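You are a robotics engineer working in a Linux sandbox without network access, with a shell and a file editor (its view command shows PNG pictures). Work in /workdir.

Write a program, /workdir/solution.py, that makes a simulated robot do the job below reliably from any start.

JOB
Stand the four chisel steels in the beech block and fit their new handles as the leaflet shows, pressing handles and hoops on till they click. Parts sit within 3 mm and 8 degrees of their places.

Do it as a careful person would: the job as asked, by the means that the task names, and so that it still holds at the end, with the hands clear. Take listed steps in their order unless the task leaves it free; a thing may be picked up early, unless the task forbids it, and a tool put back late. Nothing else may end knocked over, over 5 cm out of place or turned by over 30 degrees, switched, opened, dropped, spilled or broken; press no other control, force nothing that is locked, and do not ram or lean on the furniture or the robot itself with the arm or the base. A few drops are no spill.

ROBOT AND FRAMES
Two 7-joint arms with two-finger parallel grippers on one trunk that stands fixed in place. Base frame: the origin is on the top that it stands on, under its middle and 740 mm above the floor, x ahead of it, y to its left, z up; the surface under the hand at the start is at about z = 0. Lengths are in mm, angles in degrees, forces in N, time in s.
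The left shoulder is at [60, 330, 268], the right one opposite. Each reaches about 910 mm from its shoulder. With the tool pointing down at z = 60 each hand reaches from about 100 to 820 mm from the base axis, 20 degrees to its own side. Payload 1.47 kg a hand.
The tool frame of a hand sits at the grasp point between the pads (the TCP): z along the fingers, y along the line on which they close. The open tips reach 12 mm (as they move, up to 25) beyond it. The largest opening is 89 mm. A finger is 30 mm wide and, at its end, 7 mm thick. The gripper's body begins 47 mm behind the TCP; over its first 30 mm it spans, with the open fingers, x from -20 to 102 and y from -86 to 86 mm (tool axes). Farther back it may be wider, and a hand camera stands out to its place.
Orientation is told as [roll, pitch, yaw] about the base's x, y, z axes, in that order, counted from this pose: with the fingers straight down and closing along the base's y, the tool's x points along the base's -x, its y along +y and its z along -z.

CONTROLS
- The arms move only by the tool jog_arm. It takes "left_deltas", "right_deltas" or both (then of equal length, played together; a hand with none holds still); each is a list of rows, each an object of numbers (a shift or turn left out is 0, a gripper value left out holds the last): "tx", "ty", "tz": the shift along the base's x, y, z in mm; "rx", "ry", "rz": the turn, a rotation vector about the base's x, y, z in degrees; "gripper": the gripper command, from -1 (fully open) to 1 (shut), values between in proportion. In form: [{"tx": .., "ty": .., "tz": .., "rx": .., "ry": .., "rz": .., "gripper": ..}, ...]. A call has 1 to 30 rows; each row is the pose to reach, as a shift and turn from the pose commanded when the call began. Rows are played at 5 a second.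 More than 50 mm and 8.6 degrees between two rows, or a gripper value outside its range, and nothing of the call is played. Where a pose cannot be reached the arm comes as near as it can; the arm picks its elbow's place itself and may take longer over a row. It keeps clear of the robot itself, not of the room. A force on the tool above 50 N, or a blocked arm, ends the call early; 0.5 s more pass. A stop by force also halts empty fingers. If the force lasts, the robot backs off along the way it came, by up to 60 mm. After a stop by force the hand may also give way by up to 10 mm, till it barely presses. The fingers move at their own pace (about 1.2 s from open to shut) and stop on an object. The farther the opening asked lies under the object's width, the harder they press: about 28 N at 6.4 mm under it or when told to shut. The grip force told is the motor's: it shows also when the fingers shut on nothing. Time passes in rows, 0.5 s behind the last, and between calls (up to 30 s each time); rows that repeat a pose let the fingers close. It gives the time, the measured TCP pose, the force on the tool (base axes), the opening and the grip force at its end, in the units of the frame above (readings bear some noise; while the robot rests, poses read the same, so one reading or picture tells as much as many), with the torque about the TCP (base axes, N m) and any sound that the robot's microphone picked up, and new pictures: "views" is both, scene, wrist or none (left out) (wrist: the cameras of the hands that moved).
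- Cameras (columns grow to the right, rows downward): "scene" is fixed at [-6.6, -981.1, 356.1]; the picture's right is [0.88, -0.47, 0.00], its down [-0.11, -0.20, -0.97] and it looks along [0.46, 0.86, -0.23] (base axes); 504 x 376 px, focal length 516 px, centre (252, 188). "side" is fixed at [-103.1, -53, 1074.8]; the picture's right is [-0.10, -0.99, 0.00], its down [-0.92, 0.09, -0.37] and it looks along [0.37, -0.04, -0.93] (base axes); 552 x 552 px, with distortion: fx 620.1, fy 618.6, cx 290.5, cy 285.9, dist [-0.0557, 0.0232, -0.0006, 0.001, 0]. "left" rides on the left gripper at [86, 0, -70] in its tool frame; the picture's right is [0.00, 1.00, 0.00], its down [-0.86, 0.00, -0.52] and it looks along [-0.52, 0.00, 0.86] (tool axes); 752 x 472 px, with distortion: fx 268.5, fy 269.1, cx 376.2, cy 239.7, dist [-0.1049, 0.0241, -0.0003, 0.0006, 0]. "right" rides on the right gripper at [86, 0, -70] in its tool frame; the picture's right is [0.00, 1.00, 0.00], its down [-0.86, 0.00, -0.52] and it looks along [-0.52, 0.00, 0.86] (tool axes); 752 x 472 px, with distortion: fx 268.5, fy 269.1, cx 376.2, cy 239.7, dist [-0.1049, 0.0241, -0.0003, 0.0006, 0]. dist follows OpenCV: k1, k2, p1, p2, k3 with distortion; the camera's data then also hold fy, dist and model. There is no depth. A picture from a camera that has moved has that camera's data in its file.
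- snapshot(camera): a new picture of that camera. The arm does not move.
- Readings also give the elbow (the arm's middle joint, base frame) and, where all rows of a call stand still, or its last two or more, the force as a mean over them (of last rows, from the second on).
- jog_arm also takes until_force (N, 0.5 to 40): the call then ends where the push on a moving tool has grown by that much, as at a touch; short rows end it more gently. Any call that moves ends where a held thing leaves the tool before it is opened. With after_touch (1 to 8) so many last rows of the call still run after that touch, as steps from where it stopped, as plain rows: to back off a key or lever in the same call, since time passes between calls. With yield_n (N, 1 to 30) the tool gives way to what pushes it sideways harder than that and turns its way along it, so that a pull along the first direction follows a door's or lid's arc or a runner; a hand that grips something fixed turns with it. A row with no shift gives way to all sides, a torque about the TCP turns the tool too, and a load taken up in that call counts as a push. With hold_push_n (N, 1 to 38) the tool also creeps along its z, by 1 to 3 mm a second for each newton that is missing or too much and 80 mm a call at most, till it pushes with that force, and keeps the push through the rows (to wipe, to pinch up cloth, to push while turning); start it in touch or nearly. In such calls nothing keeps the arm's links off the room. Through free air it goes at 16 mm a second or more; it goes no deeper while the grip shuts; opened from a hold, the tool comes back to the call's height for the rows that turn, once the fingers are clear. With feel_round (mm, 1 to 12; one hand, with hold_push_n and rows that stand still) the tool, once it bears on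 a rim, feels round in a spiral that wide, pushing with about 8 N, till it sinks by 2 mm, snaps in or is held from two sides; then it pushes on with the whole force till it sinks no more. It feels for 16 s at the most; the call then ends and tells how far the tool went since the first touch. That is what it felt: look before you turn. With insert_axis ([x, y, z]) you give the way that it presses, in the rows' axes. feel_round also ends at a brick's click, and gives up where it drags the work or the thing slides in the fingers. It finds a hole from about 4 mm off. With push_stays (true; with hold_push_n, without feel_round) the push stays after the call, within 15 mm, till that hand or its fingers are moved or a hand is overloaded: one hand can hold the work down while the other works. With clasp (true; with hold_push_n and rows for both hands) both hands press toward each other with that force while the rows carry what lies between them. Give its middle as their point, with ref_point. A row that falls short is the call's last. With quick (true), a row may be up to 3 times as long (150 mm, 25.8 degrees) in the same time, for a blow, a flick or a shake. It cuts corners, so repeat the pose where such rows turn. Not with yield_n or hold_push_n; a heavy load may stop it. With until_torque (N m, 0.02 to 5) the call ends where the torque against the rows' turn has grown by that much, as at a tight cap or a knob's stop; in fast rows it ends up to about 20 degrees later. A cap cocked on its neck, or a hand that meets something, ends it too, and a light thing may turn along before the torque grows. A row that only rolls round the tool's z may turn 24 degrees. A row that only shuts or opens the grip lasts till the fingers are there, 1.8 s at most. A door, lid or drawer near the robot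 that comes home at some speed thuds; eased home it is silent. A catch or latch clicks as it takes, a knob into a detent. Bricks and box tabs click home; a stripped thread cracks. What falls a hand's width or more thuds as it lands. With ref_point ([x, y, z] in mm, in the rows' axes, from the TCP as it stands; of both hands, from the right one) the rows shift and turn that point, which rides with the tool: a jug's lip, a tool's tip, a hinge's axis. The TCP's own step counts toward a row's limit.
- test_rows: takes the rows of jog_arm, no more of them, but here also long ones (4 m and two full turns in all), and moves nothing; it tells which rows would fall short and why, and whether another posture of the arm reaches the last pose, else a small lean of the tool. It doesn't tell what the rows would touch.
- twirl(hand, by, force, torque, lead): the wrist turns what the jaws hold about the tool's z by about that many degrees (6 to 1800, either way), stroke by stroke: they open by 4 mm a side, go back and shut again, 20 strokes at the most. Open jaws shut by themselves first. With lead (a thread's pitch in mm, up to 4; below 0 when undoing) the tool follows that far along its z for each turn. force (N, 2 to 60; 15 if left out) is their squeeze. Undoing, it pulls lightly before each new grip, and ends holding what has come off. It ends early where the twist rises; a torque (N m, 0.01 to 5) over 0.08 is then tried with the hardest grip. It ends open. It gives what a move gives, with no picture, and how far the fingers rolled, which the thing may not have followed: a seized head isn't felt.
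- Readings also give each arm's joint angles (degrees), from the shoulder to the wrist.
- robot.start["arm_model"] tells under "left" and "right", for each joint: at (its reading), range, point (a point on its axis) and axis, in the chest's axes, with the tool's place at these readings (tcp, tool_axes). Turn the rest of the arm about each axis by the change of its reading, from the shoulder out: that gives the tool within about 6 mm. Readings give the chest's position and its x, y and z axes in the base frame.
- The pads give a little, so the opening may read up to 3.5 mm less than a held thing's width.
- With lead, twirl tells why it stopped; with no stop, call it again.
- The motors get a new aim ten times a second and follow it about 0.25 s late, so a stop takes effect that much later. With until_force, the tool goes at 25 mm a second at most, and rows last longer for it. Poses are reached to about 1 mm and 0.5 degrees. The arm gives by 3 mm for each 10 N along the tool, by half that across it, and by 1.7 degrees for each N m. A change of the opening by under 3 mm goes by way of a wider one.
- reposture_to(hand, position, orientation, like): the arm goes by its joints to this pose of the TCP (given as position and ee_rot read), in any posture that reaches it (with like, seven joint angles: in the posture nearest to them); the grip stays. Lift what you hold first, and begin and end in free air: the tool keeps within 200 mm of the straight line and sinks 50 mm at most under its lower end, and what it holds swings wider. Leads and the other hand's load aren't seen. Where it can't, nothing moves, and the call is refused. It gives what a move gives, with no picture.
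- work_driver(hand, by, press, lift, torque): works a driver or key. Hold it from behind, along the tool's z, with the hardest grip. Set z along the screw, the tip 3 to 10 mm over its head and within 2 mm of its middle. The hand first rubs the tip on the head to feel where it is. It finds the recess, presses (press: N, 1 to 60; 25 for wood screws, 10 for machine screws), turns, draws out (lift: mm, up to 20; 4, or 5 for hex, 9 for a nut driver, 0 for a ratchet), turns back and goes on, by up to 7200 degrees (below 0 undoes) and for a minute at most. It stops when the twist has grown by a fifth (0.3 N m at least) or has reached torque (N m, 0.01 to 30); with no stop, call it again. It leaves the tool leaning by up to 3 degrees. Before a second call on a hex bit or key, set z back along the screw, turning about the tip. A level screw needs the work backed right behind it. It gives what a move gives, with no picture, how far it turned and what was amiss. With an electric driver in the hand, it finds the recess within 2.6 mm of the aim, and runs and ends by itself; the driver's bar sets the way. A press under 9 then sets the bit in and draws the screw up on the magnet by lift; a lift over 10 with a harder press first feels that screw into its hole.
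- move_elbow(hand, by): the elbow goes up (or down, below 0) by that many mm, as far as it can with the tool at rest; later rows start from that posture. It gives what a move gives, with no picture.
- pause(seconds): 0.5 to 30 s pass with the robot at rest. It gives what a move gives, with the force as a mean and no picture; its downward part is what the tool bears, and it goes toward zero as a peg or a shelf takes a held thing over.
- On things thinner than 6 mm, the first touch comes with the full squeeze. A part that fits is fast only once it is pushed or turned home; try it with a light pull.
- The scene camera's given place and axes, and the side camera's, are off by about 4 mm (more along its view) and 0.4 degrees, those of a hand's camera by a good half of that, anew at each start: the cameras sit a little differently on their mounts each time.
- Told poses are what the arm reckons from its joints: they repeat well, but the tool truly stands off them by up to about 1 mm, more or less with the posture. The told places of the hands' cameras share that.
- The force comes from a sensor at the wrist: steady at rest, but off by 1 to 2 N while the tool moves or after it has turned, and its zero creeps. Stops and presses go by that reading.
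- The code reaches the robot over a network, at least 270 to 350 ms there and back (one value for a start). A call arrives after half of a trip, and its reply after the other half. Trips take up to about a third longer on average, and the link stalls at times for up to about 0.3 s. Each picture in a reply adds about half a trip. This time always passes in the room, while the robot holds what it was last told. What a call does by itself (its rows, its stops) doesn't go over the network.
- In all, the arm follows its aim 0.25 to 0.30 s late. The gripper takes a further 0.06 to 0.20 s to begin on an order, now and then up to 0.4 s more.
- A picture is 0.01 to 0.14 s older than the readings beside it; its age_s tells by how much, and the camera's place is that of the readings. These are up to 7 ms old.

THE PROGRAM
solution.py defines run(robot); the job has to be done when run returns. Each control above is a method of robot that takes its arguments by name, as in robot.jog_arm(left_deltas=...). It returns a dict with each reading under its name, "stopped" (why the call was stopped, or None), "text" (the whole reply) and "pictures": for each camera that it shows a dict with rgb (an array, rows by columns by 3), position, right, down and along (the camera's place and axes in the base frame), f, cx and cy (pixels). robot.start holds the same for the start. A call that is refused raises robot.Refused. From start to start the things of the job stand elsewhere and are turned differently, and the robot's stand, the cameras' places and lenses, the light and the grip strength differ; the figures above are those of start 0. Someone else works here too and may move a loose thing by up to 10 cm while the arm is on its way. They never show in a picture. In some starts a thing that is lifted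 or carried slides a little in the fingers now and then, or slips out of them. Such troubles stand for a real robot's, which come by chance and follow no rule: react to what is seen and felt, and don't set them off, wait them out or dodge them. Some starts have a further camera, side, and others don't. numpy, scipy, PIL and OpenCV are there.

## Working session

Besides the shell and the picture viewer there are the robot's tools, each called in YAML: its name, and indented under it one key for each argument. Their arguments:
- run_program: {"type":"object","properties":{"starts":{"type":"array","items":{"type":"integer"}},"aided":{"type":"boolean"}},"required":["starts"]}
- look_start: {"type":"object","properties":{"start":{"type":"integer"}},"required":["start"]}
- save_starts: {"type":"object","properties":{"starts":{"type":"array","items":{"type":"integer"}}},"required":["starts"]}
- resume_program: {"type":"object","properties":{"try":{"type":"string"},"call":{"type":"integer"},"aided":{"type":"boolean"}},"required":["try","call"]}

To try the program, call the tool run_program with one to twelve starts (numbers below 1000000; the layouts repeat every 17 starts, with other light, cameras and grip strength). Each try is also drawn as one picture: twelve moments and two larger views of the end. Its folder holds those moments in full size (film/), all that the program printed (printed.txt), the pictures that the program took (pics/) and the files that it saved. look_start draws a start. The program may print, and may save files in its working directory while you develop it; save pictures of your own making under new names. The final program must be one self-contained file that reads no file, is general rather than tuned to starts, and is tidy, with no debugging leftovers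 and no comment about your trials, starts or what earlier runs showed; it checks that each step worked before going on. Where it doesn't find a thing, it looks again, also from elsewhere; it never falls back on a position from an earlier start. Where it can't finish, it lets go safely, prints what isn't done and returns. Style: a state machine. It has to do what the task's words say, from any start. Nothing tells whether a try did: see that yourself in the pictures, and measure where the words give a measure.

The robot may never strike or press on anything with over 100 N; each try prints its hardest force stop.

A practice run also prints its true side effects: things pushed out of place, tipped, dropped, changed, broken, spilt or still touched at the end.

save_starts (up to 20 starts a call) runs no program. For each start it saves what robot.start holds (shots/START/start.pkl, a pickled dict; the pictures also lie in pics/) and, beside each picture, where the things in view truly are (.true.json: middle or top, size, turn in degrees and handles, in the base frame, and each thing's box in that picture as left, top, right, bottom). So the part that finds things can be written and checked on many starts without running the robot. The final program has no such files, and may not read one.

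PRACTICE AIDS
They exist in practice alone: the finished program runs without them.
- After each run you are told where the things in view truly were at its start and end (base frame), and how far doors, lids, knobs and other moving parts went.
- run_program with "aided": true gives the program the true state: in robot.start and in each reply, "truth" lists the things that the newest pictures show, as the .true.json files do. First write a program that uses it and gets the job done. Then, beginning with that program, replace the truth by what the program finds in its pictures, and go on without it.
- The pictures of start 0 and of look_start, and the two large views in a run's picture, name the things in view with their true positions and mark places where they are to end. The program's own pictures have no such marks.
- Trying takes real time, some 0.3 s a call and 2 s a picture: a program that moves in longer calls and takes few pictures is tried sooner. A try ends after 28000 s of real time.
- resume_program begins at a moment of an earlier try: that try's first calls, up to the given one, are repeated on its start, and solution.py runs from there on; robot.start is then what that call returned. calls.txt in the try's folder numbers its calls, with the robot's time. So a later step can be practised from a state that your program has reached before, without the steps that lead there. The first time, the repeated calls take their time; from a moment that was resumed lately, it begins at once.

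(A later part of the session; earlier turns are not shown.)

```bash
cd /workdir; cat src/i_job.py
```

```text
# ---------------------------------------------------------------- the job

# x, y, yaw and pitch of the left hand for a look over the bench; the right one's are their mirror images.
SURVEY = [(400, 130, 0, 0), (240, 240, 0, 15), (360, 480, 75, 0), (200, 480, 120, 15),
          (240, 160, 105, 0), (480, 120, 180, 0), (480, 320, 180, 0)]
BENCH_AREA = np.array([[0, 576], [-576, 576]])
OPEN, HOVER, LIFT = 89, 22, 48
AIM_OFFSETS = [(0, 0), (0, 0), (1.5, 0), (-1.5, 0), (0, 1.2), (0, -1.2)]


def strayed(before, after, kind):
    """How far either end of a part is from where it was; a ring's axis counts as if it were longer."""
    ends = (kind.height / 2 + np.array([[-1], [1]]) * max(kind.height / 2, 20)) * UP
    return length(placed(before, ends) - placed(after, ends)).max()


class Job:
    """The state machine.  Each state is a method that gives the next one; a Setback leads to recover."""

    def __init__(self, robot):
        self.mover, self.bench = Mover(robot), Bench()
        self.planner = Planner(self.bench, self.mover.arms)
        self.arm, self.views = self.mover.arms[0], []
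        self.part = self.size = self.move = self.held = self.lost_at = None
        self.surveys = self.vain_surveys = self.misses = self.setbacks = self.clicks = 0
        self.in_doubt, self.patience = True, 50

    def run(self):
        state = self.choose
        while state:
            try:
                state = state()
            except Setback as setback:
                print(f"{state.__name__}: {setback}")
                self.patience -= 1
                state = self.recover if self.patience > -10 else None
        undone = [f"{kind.name} in slot {size + 1}" for size, stack in enumerate(self.bench.stacks)
                  for kind in build(size)[len(stack):]]
        print("Not done: " + ", ".join(undone) if undone else "All four chisels are fitted.")

    def choose(self):
        """Count what sits on its seat as fitted, and pick the next part of the leaflet's current step."""
        bench = self.bench
        if bench.block is None:
            return self.survey if self.surveys < 4 else self.finish
        for size in range(4):
            part = bench.occupant(size)
            if part and self.is_seated(part, size):
                bench.fasten(part, size)
                self.clicks = self.mover.clicks
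        step = min(map(len, bench.stacks))
        if step == 4 or self.patience <= 0:
            return self.finish
        tasks = [(part, size) for size in range(4) for part in bench.loose() if len(bench.stacks[size]) == step
                 and part.kind is bench.wanted(size) and part.size in (None, size)]
        if self.in_doubt or bench.missing() and self.vain_surveys < (1 if tasks else 4):
            return self.survey
        if not tasks:
            return self.finish
        occupants = [bench.occupant(size) for size in range(4)]
        self.part, self.size = min(tasks, key=lambda task: (
            occupants[task[1]] not in (None, task[0]), task[0].failures, task[0] is not occupants[task[1]],
            task[0] is not self.part, task[0].upright == (task[0].kind is HANDLE)))
        return self.locate

    def is_seated(self, part, size):
        """Whether a part stands on a chisel's seat and, if it is one that clicks, has just clicked."""
        if part.kind is not self.bench.wanted(size) or part.kind.clicks and not self.has_clicked():
            return False
        offset = origin(part.pose) - origin(self.bench.seat(size))
        return part.upright and abs(offset[2]) < 3 and length(offset) < 9

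    def has_clicked(self):
        return self.mover.clicks > self.clicks

    # ---- finding things

    def survey(self):
        """Look over the whole bench, each time from somewhat different places."""
        bench, self.views = self.bench, []
        first, relief = bench.block is None, bench.hazards()
        dx, dy, _ = rotated(turn(z=137 * self.surveys), np.array([45.0, 0, 0])) * (self.surveys > 0)
        self.surveys += 1
        for self.arm, (x, y, yaw, pitch) in itertools.product(self.mover.arms, SURVEY):
            side = self.arm.side
            goal = (shift(x + dx, side * (y + dy), 230) @ turn(z=side * (yaw + abs(dx))) @ turn(y=pitch)
                    @ POINTING_DOWN)
            goal = clear_above(goal[None], relief)
            if np.isfinite(reach_cost(self.arm, goal, relief))[0]:
                self.views.append(self.mover.travel(self.arm, goal[0], relief, OPEN, look=True))
        if (first or not bench.is_in_place(self.views)) and not bench.find_block(self.views):
            raise Setback("the block was not found")
        bench.review(self.views, BENCH_AREA, aloft=not first)
        if first:
            bench.calibrate(self.views, [part for part in bench.parts if part.upright and part.score > SURE
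                                         and not part.kind.is_steel], 4)
        self.vain_surveys += bool(bench.missing()) and not first
        self.in_doubt, self.views = False, []
        return self.choose

    def look(self, points):
        """Take a picture of some points, from another side than the pictures so far."""
        self.arm = self.planner.nearest_arm(points.mean(0))
        goal = self.planner.viewpoint(points, self.arm, self.views)
        self.views.append(self.mover.travel(self.arm, goal, self.bench.hazards(), OPEN, look=True))

    def lose(self, part, place):
        """Forget where a part is; gives the state that looks for it."""
        print(f"a {part.kind.name} is not where it was")
        if part in self.bench.parts:
            self.bench.parts.remove(part)
        self.lost_at, self.views, self.vain_surveys = place, [], 0
        self.patience -= 1
        return self.search_nearby

    def search_nearby(self):
        """Look round the place where a part went missing."""
        centre = np.clip(self.lost_at[:2], *(BENCH_AREA + [[100, 0], [0, 0]]).T)
        for offset in rotated(turn(z=[20, 110, 200, 290]), np.array([70.0, 0, 0])):
            spot = np.clip(centre + offset[:2], *(BENCH_AREA + [[130, 0], [0, 0]]).T)
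            self.look(np.c_[spot + grid(*[(-30, 0, 30)] * 2), np.full(9, 25)])
        if not self.bench.is_in_place(self.views):
            raise Setback("the block or the board has moved")
        self.bench.review(self.views, centre[:, None] + (-120, 120), aloft=True)
        return self.choose

    def locate(self):
        """Look at the part closely, and at any neighbour that doesn't show where it should."""
        part, bench, self.views = self.part, self.bench, []
        for _ in range(1 if part.upright and part.kind is not HOOP else 2):
            self.look(part.points)
        if not bench.confirm(part, self.views):
            return self.lose(part, part.middle)
        for other in bench.loose():
            if other is not part and length(other.middle - part.middle) < 160 and not bench.shows(other, self.views):
                self.look(other.points)
                if not bench.confirm(other, self.views[-1:]):
                    return self.lose(other, other.middle)
        return self.approach

    # ---- taking a part

    def approach(self):
        """Plan the move, bring the open fingers over the part, and look once more."""
        self.move = move = self.planner.next_move(self.part, self.size, self.arm)
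        if not move:
            raise Setback(f"no way found to take a {self.part.kind.name}")
        part, before, self.arm = move.part, move.part.pose, move.arm
        tips = placed(move.pick, hand_points(round(move.opening))[0])[:, 2].min()
        self.mover.grip(self.arm, move.opening)
        view = self.mover.travel(self.arm, raised(move.pick, part.points[:, 2].max() + 14 - tips),
                                 self.bench.hazards(), look=True)
        if not (self.bench.confirm if part.upright else self.bench.shows)(part, [view]):
            self.rise()
            return self.lose(part, part.middle)
        if strayed(before, part.pose, part.kind) > 3:
            self.patience -= 1
            self.rise()
            return self.approach if self.patience > 0 else self.choose
        self.move = move._replace(pick=shift(*(origin(part.pose) - origin(before)) * (1, 1, 0)) @ move.pick)
        return self.take

    def take(self):
        """Go down round the part, shut the fingers and lift it."""
        move, arm = self.move, self.arm
        self.mover.slide(arm, raised(move.pick, origin(arm.tool)[2] - origin(move.pick)[2]))
        if self.mover.press(arm, move.pick, 4) > 3:
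            raise Setback("the fingers met something on the way down")
        self.mover.grip(arm, 0)
        if not self.is_holding():
            raise Setback(f"the fingers shut to {arm.width:.1f} mm, not on a {move.part.kind.name}")
        self.bench.parts.remove(move.part)
        self.hold(inverse(move.grasp))
        self.misses, self.setbacks, self.clicks = 0, 0, self.mover.clicks
        self.mover.slide(arm, raised(arm.tool, LIFT), step=12)
        return self.carry

    def is_holding(self):
        return -min(4, self.move.width / 2) < self.arm.width - self.move.width < 2.5

    def hold(self, pose):
        """Note how the part sits in the tool's frame; None when the hand is empty."""
        self.held = pose
        self.arm.load = np.zeros((0, 3)) if pose is None else placed(pose, self.move.part.kind.points)

    def rise(self):
        """Draw the hand straight up, clear of everything."""
        self.mover.slide(self.arm, clear_above(self.arm.tool[None], self.bench.hazards())[0], step=15)

    # ---- placing it

    def carry(self):
        """Bring the part over its goal and look at it there."""
        move = self.move
        over = raised(move.goal, move.part.kind.entry + HOVER) @ inverse(self.held)
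        self.views = [self.mover.travel(self.arm, over, self.bench.relief(), look=True)]
        return self.align if move.fits else self.set_down

    def measure_held(self, view):
        """See how the part sits between the pads, where it may have slid or swung; gives whether it shows."""
        kind, gripped = self.move.part.kind, inverse(self.move.grasp)
        if not self.is_holding():
            raise Setback(f"the {kind.name} has left the fingers")
        axis = gripped[:3, 2]
        along = (fingertip(self.move.width) - 8) * axis[2] - origin(gripped) @ axis
        frame = (view.tool @ shift(*origin(gripped) + np.clip(along, 0, kind.height) * axis)
                 @ turn(y=np.degrees(np.arctan2(axis[0], axis[2]))))

        def fit(starts, spread):
            poses = [nudged(frame, [aside, 0, slid, 0, swung, 0]) @ view.tool @ gripped for aside, slid, swung in starts]
            return best_fit(kind.shape, poses, [view], frame, spread + [7 if kind.is_steel else 0.1], reach=4)

        pose, score = fit(grid((0, -2, 2), [0], [0]), [1.5, 0.8, 0.3, 1, 1])
        loose_pose, loose_score = fit(grid([0], (0, -5, -11, 5), (0, -12, 12)), [2, 1, 3, 1.5, 5])
        if loose_score > max(score + 0.07, LIKELY - 0.1):
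            pose, score = loose_pose, loose_score
            self.move = self.move._replace(grasp=inverse(pose) @ view.tool)
        if score > LIKELY - 0.1:
            self.hold(inverse(view.tool) @ pose)
            view.mask(placed(pose, kind.points[::3]))
        return score > LIKELY - 0.1

    def measure_seat(self, view):
        """See where the slot is, or which way the chisel leans in it; gives whether it shows."""
        bench, stack, pivot = self.bench, self.bench.stacks[self.size], self.bench.slot(self.size)
        hidden = bench.relief(stack).hides
        if not stack:
            block, score = refine(BLOCK, bench.block, [view], pivot, [2, 2, 0.1, 0.02, 0.02, 0.7], hidden, 5)
            if score > LIKELY:
                bench.settle(block, bench.board)
            return score > LIKELY
        shape = Shape(*[(piece, lift + part.kind.seat) for part in stack[2:] or stack
                        for piece, lift in part.kind.shape.pieces])
        facing = turn(z=180 * (stack[0].pose[:3, 0] @ pivot[:3, 0] < 0))
        starts = [pivot @ turn(across, along) @ shift(z=SLOT_FOOT - BLOCK_TOP) @ facing
                  for across, along in grid((-0.7, 0.7), (-2, 0, 2))]
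        foot, score = best_fit(shape, starts, [view], pivot, [1.2, 1.2, 0.3, 1, 1, 2], hidden, 4)
        if score > LIKELY - 0.05:
            for part in stack:
                part.pose = foot @ shift(z=part.kind.seat)
        return score > LIKELY - 0.05

    def over_seat(self, height):
        """The tool's pose with the held part in line with its seat, at some height over it."""
        seat = self.bench.seat(self.size) @ shift(*AIM_OFFSETS[self.misses % len(AIM_OFFSETS)], height)
        if self.part.kind.is_steel:
            return seat @ turn(z=180 * (self.move.goal[:3, 0] @ seat[:3, 0] < 0)) @ inverse(self.held)
        return aligned(self.arm.tool @ self.held, seat) @ inverse(self.held)

    def align(self):
        """Measure the part and its seat in one picture, and line them up."""
        kind = self.part.kind
        for _ in range(3):
            if not self.measure_held(self.views[-1]):
                raise Setback(f"the {kind.name} doesn't show in the fingers")
            if not self.measure_seat(self.views[-1]):
                raise Setback(f"slot {self.size + 1} doesn't show as it should")
            over = self.over_seat(kind.entry + HOVER)
            if strayed(over @ self.held, self.arm.tool @ self.held, kind) < 4:
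                break
            self.views = [self.mover.slide(self.arm, over, look=True)]
        return self.insert

    def insert(self):
        """Lower the part onto its seat; press a handle or a hoop until it clicks."""
        kind, arm = self.part.kind, self.arm
        self.mover.slide(arm, self.over_seat(kind.entry + 8), step=8)
        goal = self.over_seat(-5)
        for force in (3, 8, 14):
            left = self.mover.press(arm, goal, force) - 5
            if not self.is_holding():
                raise Setback(f"the {kind.name} has left the fingers")
            if self.has_clicked() if kind.clicks else left < 3:
                return self.release
            if left > kind.entry - 4:
                break
        print(f"the {kind.name} stopped {left:.0f} mm short of its seat")
        self.misses += 1
        if self.misses % len(AIM_OFFSETS) == 0:
            raise Setback(f"the {kind.name} won't go on")
        self.views = [self.mover.slide(arm, self.over_seat(kind.entry + HOVER), look=True, step=5)]
        return self.align

    def set_down(self):
        """Lower the part onto a free spot."""
        self.measure_held(self.views[-1])
        move, arm = self.move, self.arm
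        goal = aligned(arm.tool @ self.held, move.goal) @ inverse(self.held)
        goal = raised(goal, max(-2, self.bench.fixed.overlap(placed(goal, hand_points(round(move.width))[0]), 0) + 0.5))
        self.mover.slide(arm, raised(goal, move.part.kind.entry), step=8)
        self.mover.press(arm, goal, 3)
        self.patience -= 1
        return self.release

    def let_go(self):
        """Lower the part where it is until it touches something."""
        self.move = self.move._replace(goal=self.arm.tool @ self.held, fits=False)
        for _ in range(6):
            if self.mover.press(self.arm, raised(self.arm.tool, -60), 3) > 3:
                break
        return self.release

    def release(self):
        """Open the fingers and draw them back; a part that hasn't clicked is then looked at."""
        move, part, bench = self.move, self.move.part, self.bench
        part.pose = aligned(self.arm.tool @ self.held, bench.seat(self.size) if move.fits else move.goal)
        self.hold(None)
        bench.parts.append(part)
        self.mover.grip(self.arm, move.opening)
        if move.fits and not part.kind.clicks:
            return self.check
        self.rise()
        return self.choose

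    def check(self):
        """Make sure, with the hand drawn back, that a steel or a ferrule has stayed on its seat."""
        part, bench = self.part, self.bench
        view = self.mover.slide(self.arm, clear_above(self.arm.tool[None], bench.relief())[0], look=True, step=15)
        pivot, hidden = bench.slot(self.size), bench.relief(bench.stacks[self.size] + [part]).hides
        starts = [nudged(pivot, [0, 0, 0, 0, along, 0]) @ part.pose for along in (0, -2, 2)]
        part.pose, score = best_fit(part.kind.shape, starts, [view], pivot, [1, 1, 1.5, 1, 1, 2], hidden, 4)
        return self.choose if score > LIKELY and self.is_seated(part, self.size) else self.lose(part, part.middle)

    # ---- when something goes wrong

    def recover(self):
        """Get the hand clear.  A part in it is tried once more and then put back; else the bench is looked over."""
        move, arm = self.move, self.arm
        if self.held is not None and self.is_holding():
            self.setbacks += 1
            if move.fits and move.part.kind.clicks and self.has_clicked():
                return self.release
            if self.setbacks > 1:
                self.move, self.in_doubt = move._replace(goal=move.part.pose, fits=False), True
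                move.part.failures += 1
            if self.setbacks > 3:
                return self.let_go
            self.mover.slide(arm, raised(arm.tool, move.part.kind.entry), step=5)
            return self.carry
        dropped, place = self.held is not None, origin(arm.tool)
        self.hold(None)
        if move and arm.width < move.opening - 2:
            self.mover.grip(arm, move.opening)
        self.rise()
        if dropped:
            return self.lose(move.part, place)
        if self.part:
            self.part.failures += 1
        self.in_doubt = True
        return self.choose

    def finish(self):
        """Leave the hands clear."""
        for self.arm in self.mover.arms:
            self.mover.park(self.arm, self.bench.hazards())


def run(robot):
    Job(robot).run()
```

```bash
cd /workdir; cat src/f_bench.py
```

```text
# ---------------------------------------------------------------- the bench

class Relief:
    """Height map of what stands on the bench."""

    CELL, CORNER, SIZE = 2.0, np.array([-200.0, -900.0]), (500, 900)

    def __init__(self, points, ground=None):
        self.heights = np.zeros(self.SIZE, np.float32) if ground is None else ground.heights.copy()
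        np.maximum.at(self.heights, self.cells(points), points[:, 2].astype(np.float32))
        self._widened = {0: self.heights}

    def cells(self, points):
        index = np.round((points[..., :2] - self.CORNER) / self.CELL).astype(int)
        return np.clip(index[..., 0], 0, self.SIZE[0] - 1), np.clip(index[..., 1], 0, self.SIZE[1] - 1)

    def height(self, points, margin=0):
        """The greatest height within a margin round each point."""
        if margin not in self._widened:
            size = 2 * round(margin / self.CELL) + 1
            disc = cv2.getStructuringElement(cv2.MORPH_ELLIPSE, (size, size))
            self._widened[margin] = cv2.dilate(self.heights, disc if size > 3 else None)
        return self._widened[margin][self.cells(points)]

    def overlap(self, points, margin):
        """How far each set of points reaches below the tops of things within a margin; below 0 when clear."""
        return (self.height(points, margin) - points[..., 2]).max(-1, initial=-np.inf)

    def room(self, points, height):
        """How far each point is from anything that stands taller than a height."""
        open_ground = (self.heights <= height).astype(np.uint8)
        return self.CELL * cv2.distanceTransform(open_ground, cv2.DIST_L2, 5)[self.cells(points)]

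    def hides(self, points, eye):
        sight = eye - points
        sight /= length(sight)[..., None]
        probes = points[..., None, :] + np.geomspace(4, 200, 26)[:, None] * sight[..., None, :]
        return ((self.height(probes) > probes[..., 2] + 3) & (probes[..., 2] < eye[..., None, 2])).any(-1)


def slab(xs, ys, height):
    points = np.stack(np.meshgrid(spaced(*xs, 1.4), spaced(*ys, 1.4), [height]), -1)
    return points.reshape(-1, 3)


def post(x, y, radius, height):
    points = slab((-radius, radius), (-radius, radius), height)
    return points[length(points[:, :2]) <= radius + 0.1] + (x, y, 0)


def robot_and_room():
    """The mast, the arms' feet and the back wall."""
    return np.vstack([post(0, 0, 52, 60), slab((-100, 80), (-31, 31), 110), slab((-100, 20), (-20, 20), 300),
                      slab((-150, -10), (-40, 40), 700), slab((725, 800), (-900, 900), 700)]
                     + [post(60, y, *size) for y in (330, -330) for size in ((67, 14), (50, 200))])


def leaflet(ys):
    """The leaning leaflet, from the middle of the board."""
    points = slab((205, 400), ys, 0.0)
    points[:, 2] = np.minimum(8 + 1.65 * (points[:, 0] - 205), 265)
    return points


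def board_fittings():
    """The board with its racks and pegs."""
    return np.vstack([slab((-120, 180), (-390, 390), BOARD_TOP), leaflet((-215, 235)),
                      slab((41, 69), (205, 345), RACK_TOP), slab((121, 149), (205, 345), RACK_TOP)]
                     + [post(x, y, 3, 22) for x, y in grid((-80, -18), (230, 300))]
                     + [post(x, y, 9.5, 18) for x, y in grid((-80, -18), (-230, -300))]
                     + [post(x, y, 3, 48) for x, y in grid((52, 132), (-240, -320))])


def block_top():
    return np.vstack([slab((-48, 48), (-158, 158), 18), slab((-32, 32), (-148, 148), BLOCK_TOP)])


def unknown_bench():
    """What may stand anywhere on the bench before it has been seen."""
    return np.vstack([slab((100, 725), (-620, 620), 170), leaflet((-420, 420)) + (270, 0, 0),
                      slab((600, 725), (-420, 420), 265)])


LIKELY, SURE, SHANK_ALLOWANCE = 0.38, 0.52, 0.05

# Brightness, red over green and green over blue of ash, boxwood, stained wood and walnut,
# which the leaflet puts on the steels from the narrowest to the broadest.
TINT = np.array([[1 / 6, 1, 0], [1 / 6, -1, 1], [1 / 6, 0, -1]])
WOODS = np.array([[2.36, 0.13, 0.26], [2.19, 0.37, 0.46], [2.08, 0.58, 0.07], [2.03, 0.19, 0.12]])

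TILE = 48


def tile_offsets(step):
    return grid(*[np.arange(0, TILE, step) - (TILE - step) / 2] * 2)


class Bench:
    """What is known of the block, the board, the loose parts and the chisels so far."""

    def __init__(self):
        self.room = Relief(robot_and_room())
        self.fixed = Relief(unknown_bench(), self.room)
        self.block = self.board = None
        self.parts, self.stacks = [], [[] for _ in SLOT_Y]

    def relief(self, without=(), extra=()):
        points = [part.points for part in self.parts + list(extra) if part not in without]
        return Relief(np.vstack(points + [np.zeros((0, 3))]), self.fixed)

    def hazards(self):
        """The relief, with the missing parts wherever they could stand tall."""
        return self.relief(extra=self.homes())

    def loose(self):
        return [part for part in self.parts if not part.fitted]

    def missing(self):
        """How many parts of each kind have not been found."""
        wanted = collections.Counter({HANDLE: 4, FERRULE: 4, **dict.fromkeys(STEELS[::-1], 1), HOOP: 4})
        return wanted - collections.Counter(part.kind for part in self.parts)

    def floor(self, points):
        local = placed(inverse(self.board), points)
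        return BOARD_TOP * (np.abs(local[..., :2] - (30, 0)) < (150, 390)).all(-1)

    def slot(self, size, height=BLOCK_TOP):
        return self.block @ shift(0, SLOT_Y[size], height)

    def wanted(self, size):
        """The kind of part that a chisel needs next; None when it is whole."""
        return (build(size) + [None])[len(self.stacks[size])]

    def seat(self, size):
        """Where a chisel's next part belongs, from what has last been seen of its slot or its steel."""
        stack = self.stacks[size]
        return (stack[0].pose if stack else self.slot(size, SLOT_FOOT)) @ shift(z=self.wanted(size).seat)

    def occupant(self, size):
        """A loose part that rests on a chisel or over its slot, if there is one."""
        for part in self.loose():
            points = placed(inverse(self.slot(size)), part.points[::5])
            if ((length(points[:, :2]) < 18) & (points[:, 2] > 0)).any():
                return part
        return None

    def fasten(self, part, size):
        """Count a part as the next one of a chisel."""
        part.pose = aligned(part.pose, self.seat(size)) if self.stacks[size] else part.pose
        part.fitted, part.size = True, size
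        self.stacks[size].append(part)

    def homes(self):
        """The missing parts as they would stand in the racks or on their seats."""
        if self.block is None:
            return []
        parts = [Part(kind, self.board @ shift(x, y, RACK_FOOT)) for kind, (x, y) in zip(STEELS, RACK_SLOTS)]
        parts += [Part(self.wanted(size), raised(self.seat(size), rise))
                  for rise in (0, 10) for size in range(4) if self.wanted(size)]
        return [part for part in parts if part.kind in self.missing()]

    def settle(self, block, board):
        """Note where the block and the board are; the chisels go with the block."""
        for part in itertools.chain(*self.stacks):
            part.pose = block @ inverse(self.block) @ part.pose
        self.block, self.board = block, board
        self.fixed = Relief(np.vstack([placed(board, board_fittings()), placed(block, block_top())]), self.room)

    def find_block(self, views):
        """Find the block and the board, and calibrate the cameras on them; gives whether that worked."""
        offsets, best, block = tile_offsets(4), -1, None
        fields = {view: view.edge_field(3) for view in views}
        for x, y in grid(np.arange(200, 450, TILE), np.arange(-288, 289, TILE)):
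            poses = shift(x, y) @ turn(z=spaced(-20, 20, 2.5))
            seeing = sorted(views, key=lambda view: -view.sees(placed(shift(x, y), grid([0], SLOT_Y, [70]))).sum())
            scores = sum(match(view, fields[view], BLOCK, poses, offsets) for view in seeing[:3])
            if scores.max() > best:
                best, (index, offset) = scores.max(), np.unravel_index(scores.argmax(), scores.shape)
                block = shift(*offsets[offset]) @ poses[index]
        hidden = Relief(placed(block, block_top())).hides
        spread = [5, 5, 0.01, 0.001, 0.001, 2]
        block, score = refine(BLOCK, block, views, block, spread, hidden, 9)
        if score > LIKELY - 0.1:
            starts = [block] + [self.board] * (self.board is not None)
            self.settle(block, best_fit(BOARD, starts, views, block, spread, hidden, 9)[0])
            self.calibrate(views, [], 9)
        return score > LIKELY - 0.1

    def calibrate(self, views, parts, reach):
        """Fit the cameras' seats together with the block, the board and some parts that stand level."""
        block, board, *poses = calibrate(views, [BLOCK, BOARD] + [part.kind.shape for part in parts],
                                         [self.block, self.board] + [part.pose for part in parts],
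                                         self.fixed.hides, reach)
        self.settle(block, board)
        for part, pose in zip(parts, poses):
            part.pose = pose

    def is_in_place(self, views):
        """False where the block or the board should show in the pictures and doesn't."""
        hidden = self.relief().hides
        for shape, pose in ((BLOCK, self.block), (BOARD, self.board)):
            shown = sum(view.measure(shape, pose, 2, hidden)[-1].sum() for view in views)
            if shown > 400 and refine(shape, pose, views, pose, [1, 1, 0.3, 0.03, 0.03, 0.2], hidden, 3)[1] < LIKELY:
                return False
        return True

    def best_views(self, part, views, relief, count=4):
        points = part.points[::29]
        shown = np.array([np.mean(view.sees(points) & ~relief.hides(points, view.eye)) for view in views])
        worth = shown * (shown > 0.3) * np.array([view.scale(part.pose) for view in views]) ** 2
        return [views[index] for index in np.argsort(worth)[::-1][:count] if worth[index] > 0]

    def level_rest(self, kind, pose):
        """The level pose that a part is near, and axes and spreads for its errors there; None if it is far from level."""
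        middle, tilt = Part(kind, pose).middle, lean(pose)
        along, floor = turn(z=heading(pose[:3, 2])) @ turn(y=tilt), self.fixed.height(middle)
        if kind.is_steel:
            if tilt > 45 and abs(pose[2, 1]) < 0.3:
                return shift(*origin(pose)) @ along @ turn(z=180 * (pose[2, 0] > 0)), along, [3, 3, 3, 3, 3, 0.5]
        elif min(tilt, 180 - tilt) < 12 and abs(middle[2] - kind.height / 2 - floor) < 5:
            pose = shift(*middle[:2], floor + kind.height / 2) @ turn(y=180 * (tilt > 90)) @ shift(z=-kind.height / 2)
            return pose, np.eye(4), [3, 3, 0.1, 0.01, 0.01, 0.01]
        return None

    def fit(self, part, views, relief, reach=6.0):
        """Correct a loose part's pose, and which way round it is, from pictures; gives its score."""
        kind, frame, fits = part.kind, shift(*part.middle), []
        for start in part.look_alikes():
            spread = [4, 4, 4] + [12 if kind.is_ring else 8] * 3
            pose, score = refine(kind.shape, start, views, frame, spread, relief.hides, reach)
            fits.append((score - 0.05, score, pose))
            if len(fits) == 1 and score < LIKELY - 0.15:
                break
            for pose, axes, spread in filter(None, (self.level_rest(kind, start), self.level_rest(kind, pose))):
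                pose, score = refine(kind.shape, pose, views, frame @ axes, spread, relief.hides, 3)
                fits.append((score + 0.02, score + 0.02, pose))
        _, part.score, part.pose = max(fits, key=lambda fit: fit[0])
        if kind.is_steel:
            shank = refine(Shape(SHANK), part.pose, views, part.pose, [0.2] * 6, relief.hides, 1)[1]
            part.score = min(part.score, shank + SHANK_ALLOWANCE)
        elif 1 < lean(part.pose) < 179:
            part.pose = shift(*origin(part.pose)) @ turn(z=heading(part.pose[:3, 2])) @ turn(y=lean(part.pose))
        return part.score

    def confirm(self, part, views):
        """Whether the pictures show a part about where it was; if so, its pose is brought up to date."""
        relief, seen = self.relief([part]), Part(part.kind, part.pose)
        views = self.best_views(part, views, relief)
        if views and self.fit(seen, views, relief) > LIKELY - 0.15 and length(seen.middle - part.middle) > 3:
            self.fit(seen, views, relief)
        if seen.score > LIKELY:
            part.pose, part.score = seen.pose, seen.score
        return seen.score > LIKELY

    def shows(self, part, views):
        """False where a part should show in the pictures and doesn't."""
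        relief = self.relief([part])
        views = self.best_views(part, views, relief)
        spread = [1.5, 1.5, 1.5, 2, 2, 2]
        return not views or refine(part.kind.shape, part.pose, views, shift(*part.middle), spread,
                                   relief.hides, 3)[1] > LIKELY - 0.08

    def review(self, views, area, aloft):
        """Forget the loose parts of an area that are gone, and look there for all that are missing."""
        for part in self.loose():
            inside = ((area[:, 0] < part.middle[:2]) & (part.middle[:2] < area[:, 1])).all()
            doubtful = part.failures and part.score < SURE
            if inside and (doubtful or not self.shows(part, views) and not self.confirm(part, views)):
                self.parts.remove(part)
        if self.missing():
            Search(self, views, area).run(aloft)
            self.sort_handles()

    def sort_handles(self):
        """Tell by their colours which chisel each loose handle belongs on."""
        handles = [part for part in self.parts if part.kind is HANDLE]

        def misfit(sizes):
            errors = np.array([part.colour for part in handles]) @ TINT - WOODS[list(sizes)]
            taken = any(part.fitted and part.size != size for part, size in zip(handles, sizes))
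            return np.square(errors - errors.sum(0) / (len(handles) + 2)).sum() + 100 * taken

        if handles:
            for part, size in zip(handles, min(itertools.permutations(range(4), len(handles)), key=misfit)):
                part.size = size


def distinct(parts, distance, angle=180):
    """The parts by falling score, without those that lie near a better one and lean like it."""
    parts = sorted(parts, key=lambda part: -part.score)
    middles, leans = np.array([part.middle for part in parts]), np.array([lean(part.pose) for part in parts])
    kept = []
    for index, middle in enumerate(middles):
        if ((length(middles[kept] - middle) > distance) | (np.abs(leans[kept] - leans[index]) > angle)).all():
            kept.append(index)
    return [parts[index] for index in kept]


class Search:
    """A search for the missing parts through some pictures of an area, tile by tile."""

    def __init__(self, bench, views, area):
        self.bench, self.views = bench, views
        self.axes = [np.arange(low, high + TILE, TILE) for low, high in area]
        self.tiles = grid(*self.axes)
        self.relief, self.fields = bench.relief(), {}

    def run(self, aloft):
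        """Look in the racks and on the seats, then on the ground, and with aloft also on and against other things."""
        bench = self.bench
        for shape, pose in [(BLOCK, bench.block), (BOARD, bench.board)]:
            self.explain(shape, pose)
        for part in bench.parts:
            self.explain(part.kind.shape, part.pose)
        for part in bench.homes():
            home = part.middle
            if self.is_there(part, 1) and length(part.middle - home) < 9:
                self.add(part)
        self.read_edges()
        glances = [self.glance(tile, 8) for tile in self.tiles]
        edges, warmth = (self.smoothed([glance[item] for glance in glances], size) for item, size in ((2, 13), (3, 5)))
        for kind, count in bench.missing().items():
            self.read_edges()
            cells = grid(range(16), range(16)).sum(1) % (1 if kind.is_ring else 2) == 0
            promising = cells & (edges > (0.11 if kind.is_steel else 0.2)) & kind.has_warmth(warmth)
            found = self.best_of([hit for tile, glance, spots in zip(self.tiles, glances, promising) if spots.any()
                                  for hit in self.scan(kind, self.rests(tile, kind.level, 0, BOARD_TOP), glance, spots)],
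                                 count, [])
            if aloft and sum(part.score > SURE for part in found) < count:
                found = self.best_of([hit for tile in self.tiles for hit in self.scan_aloft(kind, tile, cells)],
                                     count, found)
            for part in distinct(found, 9):
                self.add(part)
        for view in self.views:
            view.unexplained[:] = 1

    def explain(self, shape, pose):
        for view in self.views:
            view.explain(shape, pose, self.bench.fixed.hides)

    def read_edges(self):
        self.relief = self.bench.relief()
        for view in self.views:
            self.fields[view] = view.edge_field(1.5)

    def add(self, part):
        if part.kind in self.bench.missing() and not any(part.meets(other) for other in self.bench.loose()):
            self.bench.parts.append(part)
            self.explain(part.kind.shape, part.pose)

    def glance(self, tile, height):
        """The views that show a tile best at some height, their weights, and the edges and warmth they show there."""
        fixed = self.bench.fixed
        spots = np.c_[tile + tile_offsets(3), np.zeros(256)]
        spots[:, 2] = np.maximum(self.bench.floor(spots) + height, fixed.height(spots) + 8)
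        weights = np.array([view.sees(spots) * (300 / length(spots - view.eye)) ** 4 for view in self.views])
        order = np.argsort(-weights.mean(1))[:6]
        weights = np.array([weights[index] * ~fixed.hides(spots, self.views[index].eye) for index in order])
        best = np.argsort(-weights.mean(1))[:4]
        views, weights = [self.views[index] for index in order[best]], weights[best]
        weights *= (spots[:, 2] < height + 45) / (weights.sum(0) + 0.1)
        edges, warmth = 0, 0
        for view, weight in zip(views, weights):
            pixels = view.project(spots)
            levels = LOG_LEVELS[sample(view.rgb, pixels)]
            edges += weight * length(sample(self.fields[view], pixels))
            warmth += weight * (levels[:, 0] - levels[:, 2])
        return views, weights, edges, warmth

    def smoothed(self, values, size):
        """Values of the cells of all tiles, each averaged with its neighbours."""
        rows, columns = map(len, self.axes)
        image = np.reshape(values, (rows, columns, 16, 16)).swapaxes(1, 2).reshape(16 * rows, 16 * columns)
        return cv2.blur(image, (size, size)).reshape(rows, 16, columns, 16).swapaxes(1, 2).reshape(-1, 256)

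    def rests(self, tile, attitudes, *floors):
        """Those attitudes, set on some floors, in which a part would be borne at both ends somewhere on a tile."""
        lifts = shift(*tile, floors)[:, None]
        poses, undersides = (lifts @ attitudes[0]).reshape(-1, 4, 4), placed(lifts, attitudes[1])
        points = undersides.reshape(len(poses), 1, -1, 3) + np.c_[tile_offsets(12), np.zeros(16)][:, None]
        touch = points[..., 2] < self.relief.height(points, 6) + 5
        buried = (points[..., 2] < self.relief.height(points) - 8).sum(-1) > 2
        return poses[(touch[..., :4].any(-1) & touch[..., -4:].any(-1) & ~buried).any(1)]

    def scan(self, kind, poses, glance, cells):
        """The best matches of a kind, at some poses, in some cells of a tile."""
        offsets = tile_offsets(3)[cells]
        scores = np.zeros((len(poses), len(offsets)))
        for view, weight in zip(glance[0], glance[1][:, cells]):
            if weight.max() > 0.12 and len(poses):
                scores += weight * match(view, self.fields[view], kind.shape, poses, offsets)
        hits = []
        for group in (lean(poses) < 1, lean(poses) > 1):
            if group.any():
                alike = scores * group[:, None]
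                hits += [Part(kind, shift(*offsets[cell]) @ poses[alike[:, cell].argmax()], alike[:, cell].max())
                         for cell in np.argsort(-alike.max(0))[:24]]
        return distinct(hits, 9, 30)

    def scan_aloft(self, kind, tile, cells):
        """The best matches of a kind on top of the block or a rack, or leaning on anything, in a tile."""
        poses = np.concatenate([self.rests(tile, kind.level, RACK_TOP, BLOCK_TOP),
                                self.rests(tile, kind.leaning, self.bench.floor(np.r_[tile, 0][None])[0])])
        return self.scan(kind, poses, self.glance(tile, 35), cells) if len(poses) else []

    def could_rest(self, part, slack):
        """Whether a part lies on something, neither in the air nor deep in the bench's fittings."""
        points, fixed = part.points[::5], self.bench.fixed
        buried = np.mean(points[:, 2] < fixed.height(points) - slack) > 0.15
        return self.relief.overlap(points, 0) > -slack and not buried and part.middle[2] > fixed.height(part.middle) - slack

    def is_there(self, part, least_views):
        """Fit a part closely, and tell whether its outline and its colour are right."""
        seeing = self.bench.best_views(part, self.views, self.relief)
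        if len(seeing) < least_views or self.bench.fit(part, seeing, self.relief) < LIKELY:
            return False
        part.read_colour(seeing, self.relief.hides)
        return part.kind.has_warmth(part.colour[0] - part.colour[2]) or part.kind.is_steel and part.upright

    def best_of(self, hits, count, found):
        """The parts found so far and those among the likeliest hits, until there are enough sure ones."""
        tries = 0
        for part in distinct(hits, 9, 30):
            sure = [other for other in found if other.score > SURE]
            if tries == 44 or len(sure) >= count:
                break
            if self.could_rest(part, 8) and not any(part.meets(other) for other in self.bench.parts + sure):
                tries += 1
                if self.is_there(part, 2) and self.could_rest(part, 5):
                    found = distinct(found + [part], 9)
        return found
```

```bash
cd /workdir; cat src/d_view.py; sed -n 1,134p src/b_shapes.py
```

```text
# ---------------------------------------------------------------- pictures

LOG_LEVELS = np.log(np.arange(256) + 25).astype(np.float32)
PLAIN_EDGE = 0.05


def fingertip(width):
    """How far the fingertips reach beyond the TCP at this opening."""
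    return np.sqrt(55 ** 2 - (width / 2 - 9) ** 2) - 29.5


def finger_boxes(width):
    """Boxes (x, y, z spans) round the pad, the knuckle and the link of the finger on the +y side."""
    half, tip = width / 2, fingertip(width)
    return [((-15, 15), (half, half + 8), (tip - 14, tip)),
            ((-15, 15), (half, half + 12), (tip - 42, tip - 14)),
            ((-16, 16), (half, half + 20), (tip - 52, tip - 42)),
            ((-18, 18), (half, half + 33), (tip - 70, tip - 52)),
            ((-19, 19), (half, max(half + 42, 56)), (-77, min(tip - 62, -42)))]


def sample(image, spots):
    """Bilinear lookup at any array of pixel positions."""
    flat = np.ascontiguousarray(spots, np.float32).reshape(-1, 2)
    padded = np.zeros((len(flat) // 256 + 1, 256, 2), np.float32)
    padded.reshape(-1, 2)[:len(flat)] = flat
    values = cv2.remap(image, padded, None, cv2.INTER_LINEAR)
    return values.reshape((-1,) + image.shape[2:])[:len(flat)].reshape(spots.shape[:-1] + image.shape[2:])


def doubled(normals):
    """Directions as unit vectors at twice their angle, so that opposite ones agree."""
    across, down = normals[..., 0], normals[..., 1]
    return np.stack([across ** 2 - down ** 2, 2 * across * down], -1)


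def balanced(normals, weights):
    """Weights that keep an outline's commonest direction from outvoting the others."""
    directions, total = doubled(normals), weights.sum(-1, keepdims=True) + 1e-9
    common = (weights[..., None] * directions).sum(-2) / total
    weights = weights * (1 - 0.9 * (directions * common[..., None, :]).sum(-1))
    return weights * total / (weights.sum(-1, keepdims=True) + 1e-9)


class View:
    """A wrist picture, with the camera's pose and a mask of what the gripper leaves free."""

    def __init__(self, picture, arm):
        self.rgb, self.arm, self.tool = np.asarray(picture["rgb"], np.uint8), arm, arm.tool
        left, _, right = np.linalg.svd(np.array([picture[key] for key in ("right", "down", "along")]).T)
        self.told = shift(*picture["position"])
        self.told[:3, :3] = left @ right
        self.focal = np.array([picture["f"], picture.get("fy", picture["f"])])
        self.centre = np.array([picture["cx"], picture["cy"]])
        self.distortion = np.array(picture.get("dist", np.zeros(5)))
        self.width = arm.width
        self.mask_gripper()
        self.unexplained = np.ones(self.free.shape, np.uint8)

    @property
    def camera(self):
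        return self.told @ self.arm.mount

    @property
    def eye(self):
        return origin(self.camera)

    def project(self, points):
        camera = self.camera
        x, y, depth = camera[:3, :3].T @ points.reshape(-1, 3).T - (origin(camera) @ camera[:3, :3])[:, None]
        depth = np.maximum(depth, np.sqrt(x * x + y * y) / 2.3 + 1e-6)
        x, y = x / depth, y / depth
        k1, k2, p1, p2, k3 = self.distortion
        r2 = x * x + y * y
        scale = 1 + r2 * (k1 + r2 * (k2 + r2 * k3))
        bent = (x * scale + 2 * p1 * x * y + p2 * (r2 + 2 * x * x),
                y * scale + 2 * p2 * x * y + p1 * (r2 + 2 * y * y))
        pixels = np.array(bent) * self.focal[:, None] + self.centre[:, None]
        return pixels.T.reshape(points.shape[:-1] + (2,))

    def scale(self, pose):
        """Pixels to the millimetre at a pose."""
        return self.focal[0] / max(length(origin(pose) - self.eye), 80)

    def sees(self, points):
        return sample(self.free, self.project(points)) > 200

    def mask_gripper(self):
        self.free = np.zeros(self.rgb.shape[:2], np.uint8)
        self.free[3:-3, 3:-3] = 255
        boxes = finger_boxes(self.width) + [((-38, 40), (0, 55), (-62, -50))]
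        for spans, side in itertools.product(boxes, (1, -1)):
            self.mask(placed(self.tool, grid(*spans) * (1, side, 1)))

    def mask(self, points):
        """Leave out what lies behind a convex thing."""
        outline = cv2.convexHull(np.round(self.project(points)).astype(np.int32))
        cv2.fillConvexPoly(self.free, outline, 0)
        cv2.polylines(self.free, [outline], True, 0, 4)

    def edge_field(self, blur):
        """Edge direction (as a doubled angle) times edge strength (0 to 1), spread by some pixels."""
        image = cv2.GaussianBlur(LOG_LEVELS[self.rgb], (0, 0), 0.8)
        du = cv2.Scharr(image, cv2.CV_32F, 1, 0, scale=1 / 32)
        dv = cv2.Scharr(image, cv2.CV_32F, 0, 1, scale=1 / 32)
        tensor = np.dstack([(du * du - dv * dv).mean(2), 2 * (du * dv).mean(2)])
        tensor /= (du * du + dv * dv).mean(2)[..., None] + (0.5 * PLAIN_EDGE) ** 2
        return cv2.GaussianBlur(tensor * ((self.free > 0) & (self.unexplained > 0))[..., None], (0, 0), blur)

    def explain(self, shape, pose, hidden):
        """Keep the edges of a known thing from counting toward any other."""
        points, pixels, normals, weights = (item[0] for item in self.outline(shape, pose[None]))
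        half = normals[:, ::-1] * (1, -1) * weights[:, None] / 2
        strokes = np.stack([pixels - half, pixels + half], 1)[(weights > 0) & ~hidden(points, self.eye)]
        cv2.polylines(self.unexplained, list(np.round(strokes).astype(np.int32)), False, 0, 3)

    def outline(self, shape, poses):
        """Edge points of a shape at several poses: places, pixels, pixel normals, pixel lengths."""
        points, along = shape.edges(placed(inverse(poses), self.eye[None])[:, 0])
        shown = length(along).any(0)
        points, along = placed(poses, points[:, shown]), rotated(poses, along[:, shown])
        pixels = self.project(points)
        along = (self.project(points + 0.1 * along) - pixels) * 10
        weights = length(along)
        normals = along[..., ::-1] * (1, -1) / np.maximum(weights, 1e-9)[..., None]
        return points, pixels, normals, weights * (sample(self.free, pixels) > 200)

    def find_edges(self, pixels, normals, reach):
        """Mean offset along each normal to the edges within reach, and how plain they are."""
        offsets = np.arange(-reach - 2, reach + 2.1, 0.5)
        across = np.array([-1.5, 0, 1.5])[:, None, None, None] * (normals[:, None, ::-1] * (1, -1))
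        spots = pixels[:, None] + offsets[:, None] * normals[:, None] + across
        levels = sample(self.rgb, spots).astype(np.float32)
        mean = levels.mean(0)
        slope = (mean[:, 3:] + mean[:, 2:-1] - mean[:, 1:-2] - mean[:, :-3]) / 2
        skew = (levels[2] - levels[0])[:, 1:-2] / 6 + (levels[2] - levels[0])[:, 2:-1] / 6
        strength = length(slope)
        contrast = strength / length(mean[:, 1:-2] + 25)
        plain = contrast ** 2 / (contrast ** 2 + (0.6 * PLAIN_EDGE) ** 2)
        plain *= (strength ** 2 / (strength ** 2 + length(skew) ** 2 + 1e-6)) ** 4
        before, here, after = strength[:, :-2], strength[:, 1:-1], strength[:, 2:]
        peak = (here >= before) & (here > after)
        offsets = offsets[2:-3] + 0.25 + 0.25 * (before - after) / np.minimum(before + after - 2 * here, -1e-6)
        offsets, plain = np.where(peak, offsets, 0), peak * plain[:, 1:-1]
        merit = plain * np.exp(-2 * (offsets / reach) ** 2) + 1e-9
        share = merit / merit.sum(1, keepdims=True)
        return (share * offsets).sum(1), (share * plain).sum(1)

    def measure(self, shape, pose, reach, hidden=None):
        """Compare a shape with the picture.

        Gives the edge points, how their offsets answer to a shift, the offsets, how far these
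        can be trusted, how plain the edges are, and the pixel length that each point stands for.
        """
        points, pixels, normals, weights = (item[0] for item in self.outline(shape, pose[None]))
        keep = weights > 0.2
        if hidden and keep.any():
            keep[keep] = ~hidden(points[keep], self.eye)
        if not keep.any():
            return [np.zeros((0, 3))] * 2 + [np.zeros(0)] * 4
        points, pixels, normals, weights = points[keep], pixels[keep], normals[keep], weights[keep]
        moved = self.project(points[:, None] + 0.1 * np.eye(3)) - pixels[:, None]
        answer = 10 * (moved * normals[:, None]).sum(-1)
        offsets, plain = self.find_edges(pixels, normals, reach)
        unexplained = sample(self.unexplained, pixels + offsets[:, None] * normals)
        plain, weights = plain * unexplained, balanced(normals, weights) * (0.4 + 0.6 * unexplained)
        trust = plain * np.minimum(weights / 4, 2) / (1 + (offsets / (0.4 * reach)) ** 2) ** 2
        return points, answer, offsets, trust, plain, weights


def motion_rows(frame, points, answer):
    """How edge offsets answer to a shift (mm) and a turn (degrees) given in a frame."""
    axes = frame[:3, :3]
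    return np.c_[answer @ axes, np.radians(np.cross(points - origin(frame), answer)) @ axes]


def nudged(frame, motion):
    return frame @ shift(*motion[:3]) @ turn(*motion[3:]) @ inverse(frame)


def refine(shape, pose, views, frame, spread, hidden=None, reach=6.0):
    """Fit a shape to the pictures' edges; gives its pose and a score from 0 to 1.

    spread: how far it may shift along and turn about the axes of frame (standard deviations).
    reach: how far from its outline edges are looked for at first.
    """
    motion, stiffness, fitted = np.zeros(6), np.diag(1 / np.square(spread, dtype=float)), pose
    for reach in np.geomspace(reach, 1, 12):
        found = [view.measure(shape, fitted, max(2, round(reach * view.scale(frame))), hidden) for view in views]
        points, answer, offsets, trust, plain, weights = (np.concatenate(item) for item in zip(*found))
        rows = motion_rows(frame @ shift(*motion[:3]), points, answer)
        weighted = rows.T * trust
        motion += np.linalg.solve(weighted @ rows + stiffness, weighted @ offsets - stiffness @ motion)
        fitted = nudged(frame, motion) @ pose
    return fitted, (weights * plain * np.exp(-(offsets / 1.3) ** 2)).sum() / (weights.sum() + 30)


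def best_fit(shape, starts, views, frame, spread, hidden=None, reach=6.0):
    """The best of the fits that begin at several poses."""
    return max((refine(shape, start, views, frame, spread, hidden, reach) for start in starts), key=lambda fit: fit[1])


def match(view, field, shape, poses, offsets):
    """How well a shape fits a picture's edge field at some poses, each moved by level offsets."""
    points, pixels, normals, weights = view.outline(shape, poses)
    slopes = [view.project(points + step) - pixels for step in np.eye(3)[:2]]
    terms = np.stack([pixels] + slopes, 1).reshape(len(poses), 3, -1).astype(np.float32)
    wanted = doubled(normals) * balanced(normals, weights)[..., None]
    wanted = np.float32(wanted / (weights.sum(1)[:, None, None] + 20)).reshape(len(poses), -1, 1)
    if not terms.size:
        return np.zeros((len(poses), len(offsets)))
    moves = np.float32(np.c_[np.ones(len(offsets)), offsets])
    return np.array([cv2.remap(field, (moves @ term).reshape(len(offsets), -1, 2), None, cv2.INTER_NEAREST)
                     .reshape(len(offsets), -1) @ direction for term, direction in zip(terms, wanted)])[..., 0]


def calibrate(views, shapes, poses, hidden, reach):
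    """Fit level things and the cameras' seats to many pictures at once; gives the things' poses."""
    arms = list(dict.fromkeys(view.arm for view in views))
    spread = np.r_[np.tile([30, 30, 0.3, 0.03, 0.03, 5], len(shapes)), np.tile([3, 3, 3, 0.4, 0.4, 0.4], len(arms))]
    motion = np.concatenate([np.zeros(6 * len(shapes))]
                            + [np.r_[origin(arm.mount), rotation_vector(arm.mount)] for arm in arms])
    stiffness, fitted = np.diag(spread ** -2.0), list(poses)
    for reach in np.repeat(np.arange(reach, 1, -1), 2):
        normal, pull = stiffness.copy(), -stiffness @ motion
        for view, (index, shape) in itertools.product(views, enumerate(shapes)):
            points, answer, offsets, trust, _, _ = view.measure(shape, fitted[index], reach, hidden)
            rows = np.zeros((len(points), len(shapes) + len(arms), 6))
            rows[:, index] = motion_rows(fitted[index], points, answer)
            rows[:, len(shapes) + arms.index(view.arm)] = -motion_rows(view.camera, points, answer)
            rows = rows.reshape(len(points), len(spread))
            weighted = rows.T * trust
            normal += weighted @ rows
            pull += weighted @ offsets
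        motion += np.linalg.solve(normal, pull)
        changes = [shift(*step[:3]) @ turn(*step[3:]) for step in motion.reshape(-1, 6)]
        fitted = [pose @ change for pose, change in zip(poses, changes)]
        for arm, change in zip(arms, changes[len(shapes):]):
            arm.mount = change
    for view in views:
        view.mask_gripper()
    return fitted

# ---------------------------------------------------------------- shapes

class Turned:
    """Edges of a body of revolution about z: its rims and its outline.

    profile: (radius, height) corners, running up the outside and down the inside.
    rims: {index of a corner: how plainly its rim shows}.
    """

    def __init__(self, profile, rims, step):
        self.profile = np.array(profile, float)
        rows = []
        for index, weight in rims.items():
            radius, height = self.profile[index]
            count = 2 * max(4, round(np.pi * radius / step))
            rows += [(radius, height, 0, 2 * np.pi * (k + 0.5) / count, 0,
                      weight * 2 * np.pi * radius / count) for k in range(count)]
        for (r0, h0), (r1, h1) in zip(self.profile, self.profile[1:]):
            if h1 - h0 > 1.5:
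                count = max(1, round((h1 - h0) / step))
                rows += [(r0 + (r1 - r0) * t, h0 + (h1 - h0) * t, (r1 - r0) / (h1 - h0), 0, side,
                          (h1 - h0) / count)
                         for t in (np.arange(count) + 0.5) / count for side in (-1, 1)]
        self.radius, self.height, self.slope, self.angle, self.side, self.weight = np.array(rows).T
        self.shows = self._visibility()

    def _locate(self, off_axis, above):
        cosine = (self.radius + self.slope * above) / np.maximum(off_axis, 1e-6)
        angle = np.where(self.side == 0, self.angle, self.side * np.arccos(np.clip(cosine, -1, 1)))
        return angle, (self.side == 0) | (np.abs(cosine) < 0.95)

    def _visibility(self):
        """Whether the body hides each sample, for lines of sight 0, 3, .. 180 degrees off z."""
        size = self.profile.max() + 15
        solid = np.zeros((int(10 * size) + 40,) * 2, np.uint8)
        cv2.fillPoly(solid, [np.round(10 * self.profile + 20).astype(np.int32)], 1)
        solid[:, :20] = solid[:, 20:21]
        solid = cv2.erode(solid, np.ones((5, 5), np.uint8))
        reach = np.geomspace(0.5, size, 90)[:, None]
        table = []
        for polar in np.radians(np.arange(0, 181, 3)):
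            angle, _ = self._locate(1e4 * np.sin(polar), 1e4 * np.cos(polar))
            radius = np.hypot(self.radius * np.cos(angle) + reach * np.sin(polar),
                              self.radius * np.sin(angle))
            cells = 10 * np.array([self.height + reach * np.cos(polar), radius]) + 20
            table.append(~solid[tuple(np.clip(cells, 0, len(solid) - 1).astype(int))].any(0))
        return np.array(table)

    def edges(self, eyes):
        off_axis, above = length(eyes[:, :2])[:, None], eyes[:, 2:] - self.height
        angle, exists = self._locate(off_axis, above)
        polar = np.degrees(np.arctan2(np.abs(off_axis - self.radius * np.cos(angle)), above))
        shows = exists & self.shows[np.round(polar / 3).astype(int), np.arange(len(self.radius))]
        angle = angle + np.radians(heading(eyes))[:, None]
        cos, sin, one = np.cos(angle), np.sin(angle), np.ones_like(angle)
        points = np.stack([self.radius * cos, self.radius * sin, self.height * one], -1)
        along = np.where(self.side[:, None] == 0, np.stack([-sin, cos, 0 * one], -1),
                         np.stack([self.slope * cos, self.slope * sin, one], -1))
        return points, along * (self.weight * shows)[..., None]

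    def surface(self):
        rings = []
        for low, high in zip(self.profile, np.roll(self.profile, -1, 0)):
            for t in spaced(0, 1, 2 / max(length(high - low), 2))[:-1]:
                radius, height = low + t * (high - low)
                angle = np.linspace(0, 2 * np.pi, 4 * int(radius) + 4, endpoint=False)
                rings.append(np.c_[radius * np.cos(angle), radius * np.sin(angle), 0 * angle + height])
        return np.vstack(rings)


class Faceted:
    """Edges of a convex solid given by two matching polygons, its lower and its upper face.

    creases: how plainly an edge between two visible faces shows.
    """

    def __init__(self, lower, upper, step, creases=1.0):
        self.lower, self.upper = np.array(lower, float), np.array(upper, float)
        self.creases = creases
        centre = (self.lower + self.upper).mean(0) / 2

        def outward(a, b, c):
            normal = np.cross(b - a, c - a)
            return normal * np.sign(normal @ (a - centre))

        count = len(self.lower)
        sides = [outward(self.lower[k], self.lower[(k + 1) % count], self.upper[k]) for k in range(count)]
        lines = [(self.lower[k], self.upper[k], sides[k - 1], sides[k]) for k in range(count)]
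        for face in (self.lower, self.upper):
            lines += [(face[k], face[(k + 1) % count], outward(*face[:3]), sides[k]) for k in range(count)]
        rows = []
        for a, b, first, second in lines:
            count = round(length(b - a) / step)
            rows += [(a + (b - a) * (k + 0.5) / count, (b - a) / count, first, second) for k in range(count)]
        self.points, self.along, self.first, self.second = np.swapaxes(rows, 0, 1)

    def edges(self, eyes):
        sight = eyes[:, None] - self.points
        facing = sum(((sight * normal).sum(-1) > 0).astype(int) for normal in (self.first, self.second))
        weight = np.array([0.0, 1.0, self.creases])[facing]
        return np.broadcast_to(self.points, sight.shape), self.along * weight[..., None]

    def surface(self):
        points = []
        for face in (self.lower, self.upper):
            middle = face.mean(0)
            for a, b in zip(face, np.roll(face, -1, 0)):
                rim = a + np.outer(spaced(0, 1, 1.4 / length(b - a)), b - a)
                steps = spaced(0, 1, 1.4 / length(np.cross(middle - a, b - a)) * length(b - a))
                points.append((rim + steps[:, None, None] * (middle - rim)).reshape(-1, 3))
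        return np.vstack(points)


def box(xs, ys, zs, step):
    corners = [(xs[0], ys[0]), (xs[1], ys[0]), (xs[1], ys[1]), (xs[0], ys[1])]
    return Faceted(*([(x, y, z) for x, y in corners] for z in zs), step)


class Shape:
    """A rigid thing made of pieces, each lifted along z by some amount."""

    def __init__(self, *pieces):
        self.pieces = [piece if isinstance(piece, tuple) else (piece, 0.0) for piece in pieces]

    def edges(self, eyes):
        """Edge points and their weighted directions, seen from eyes given in the shape's frame."""
        parts = [piece.edges(eyes - lift * UP) for piece, lift in self.pieces]
        points = [part[0] + lift * UP for part, (_, lift) in zip(parts, self.pieces)]
        return np.concatenate(points, 1), np.concatenate([part[1] for part in parts], 1)

    def surface(self):
        return np.vstack([piece.surface() + lift * UP for piece, lift in self.pieces])
```

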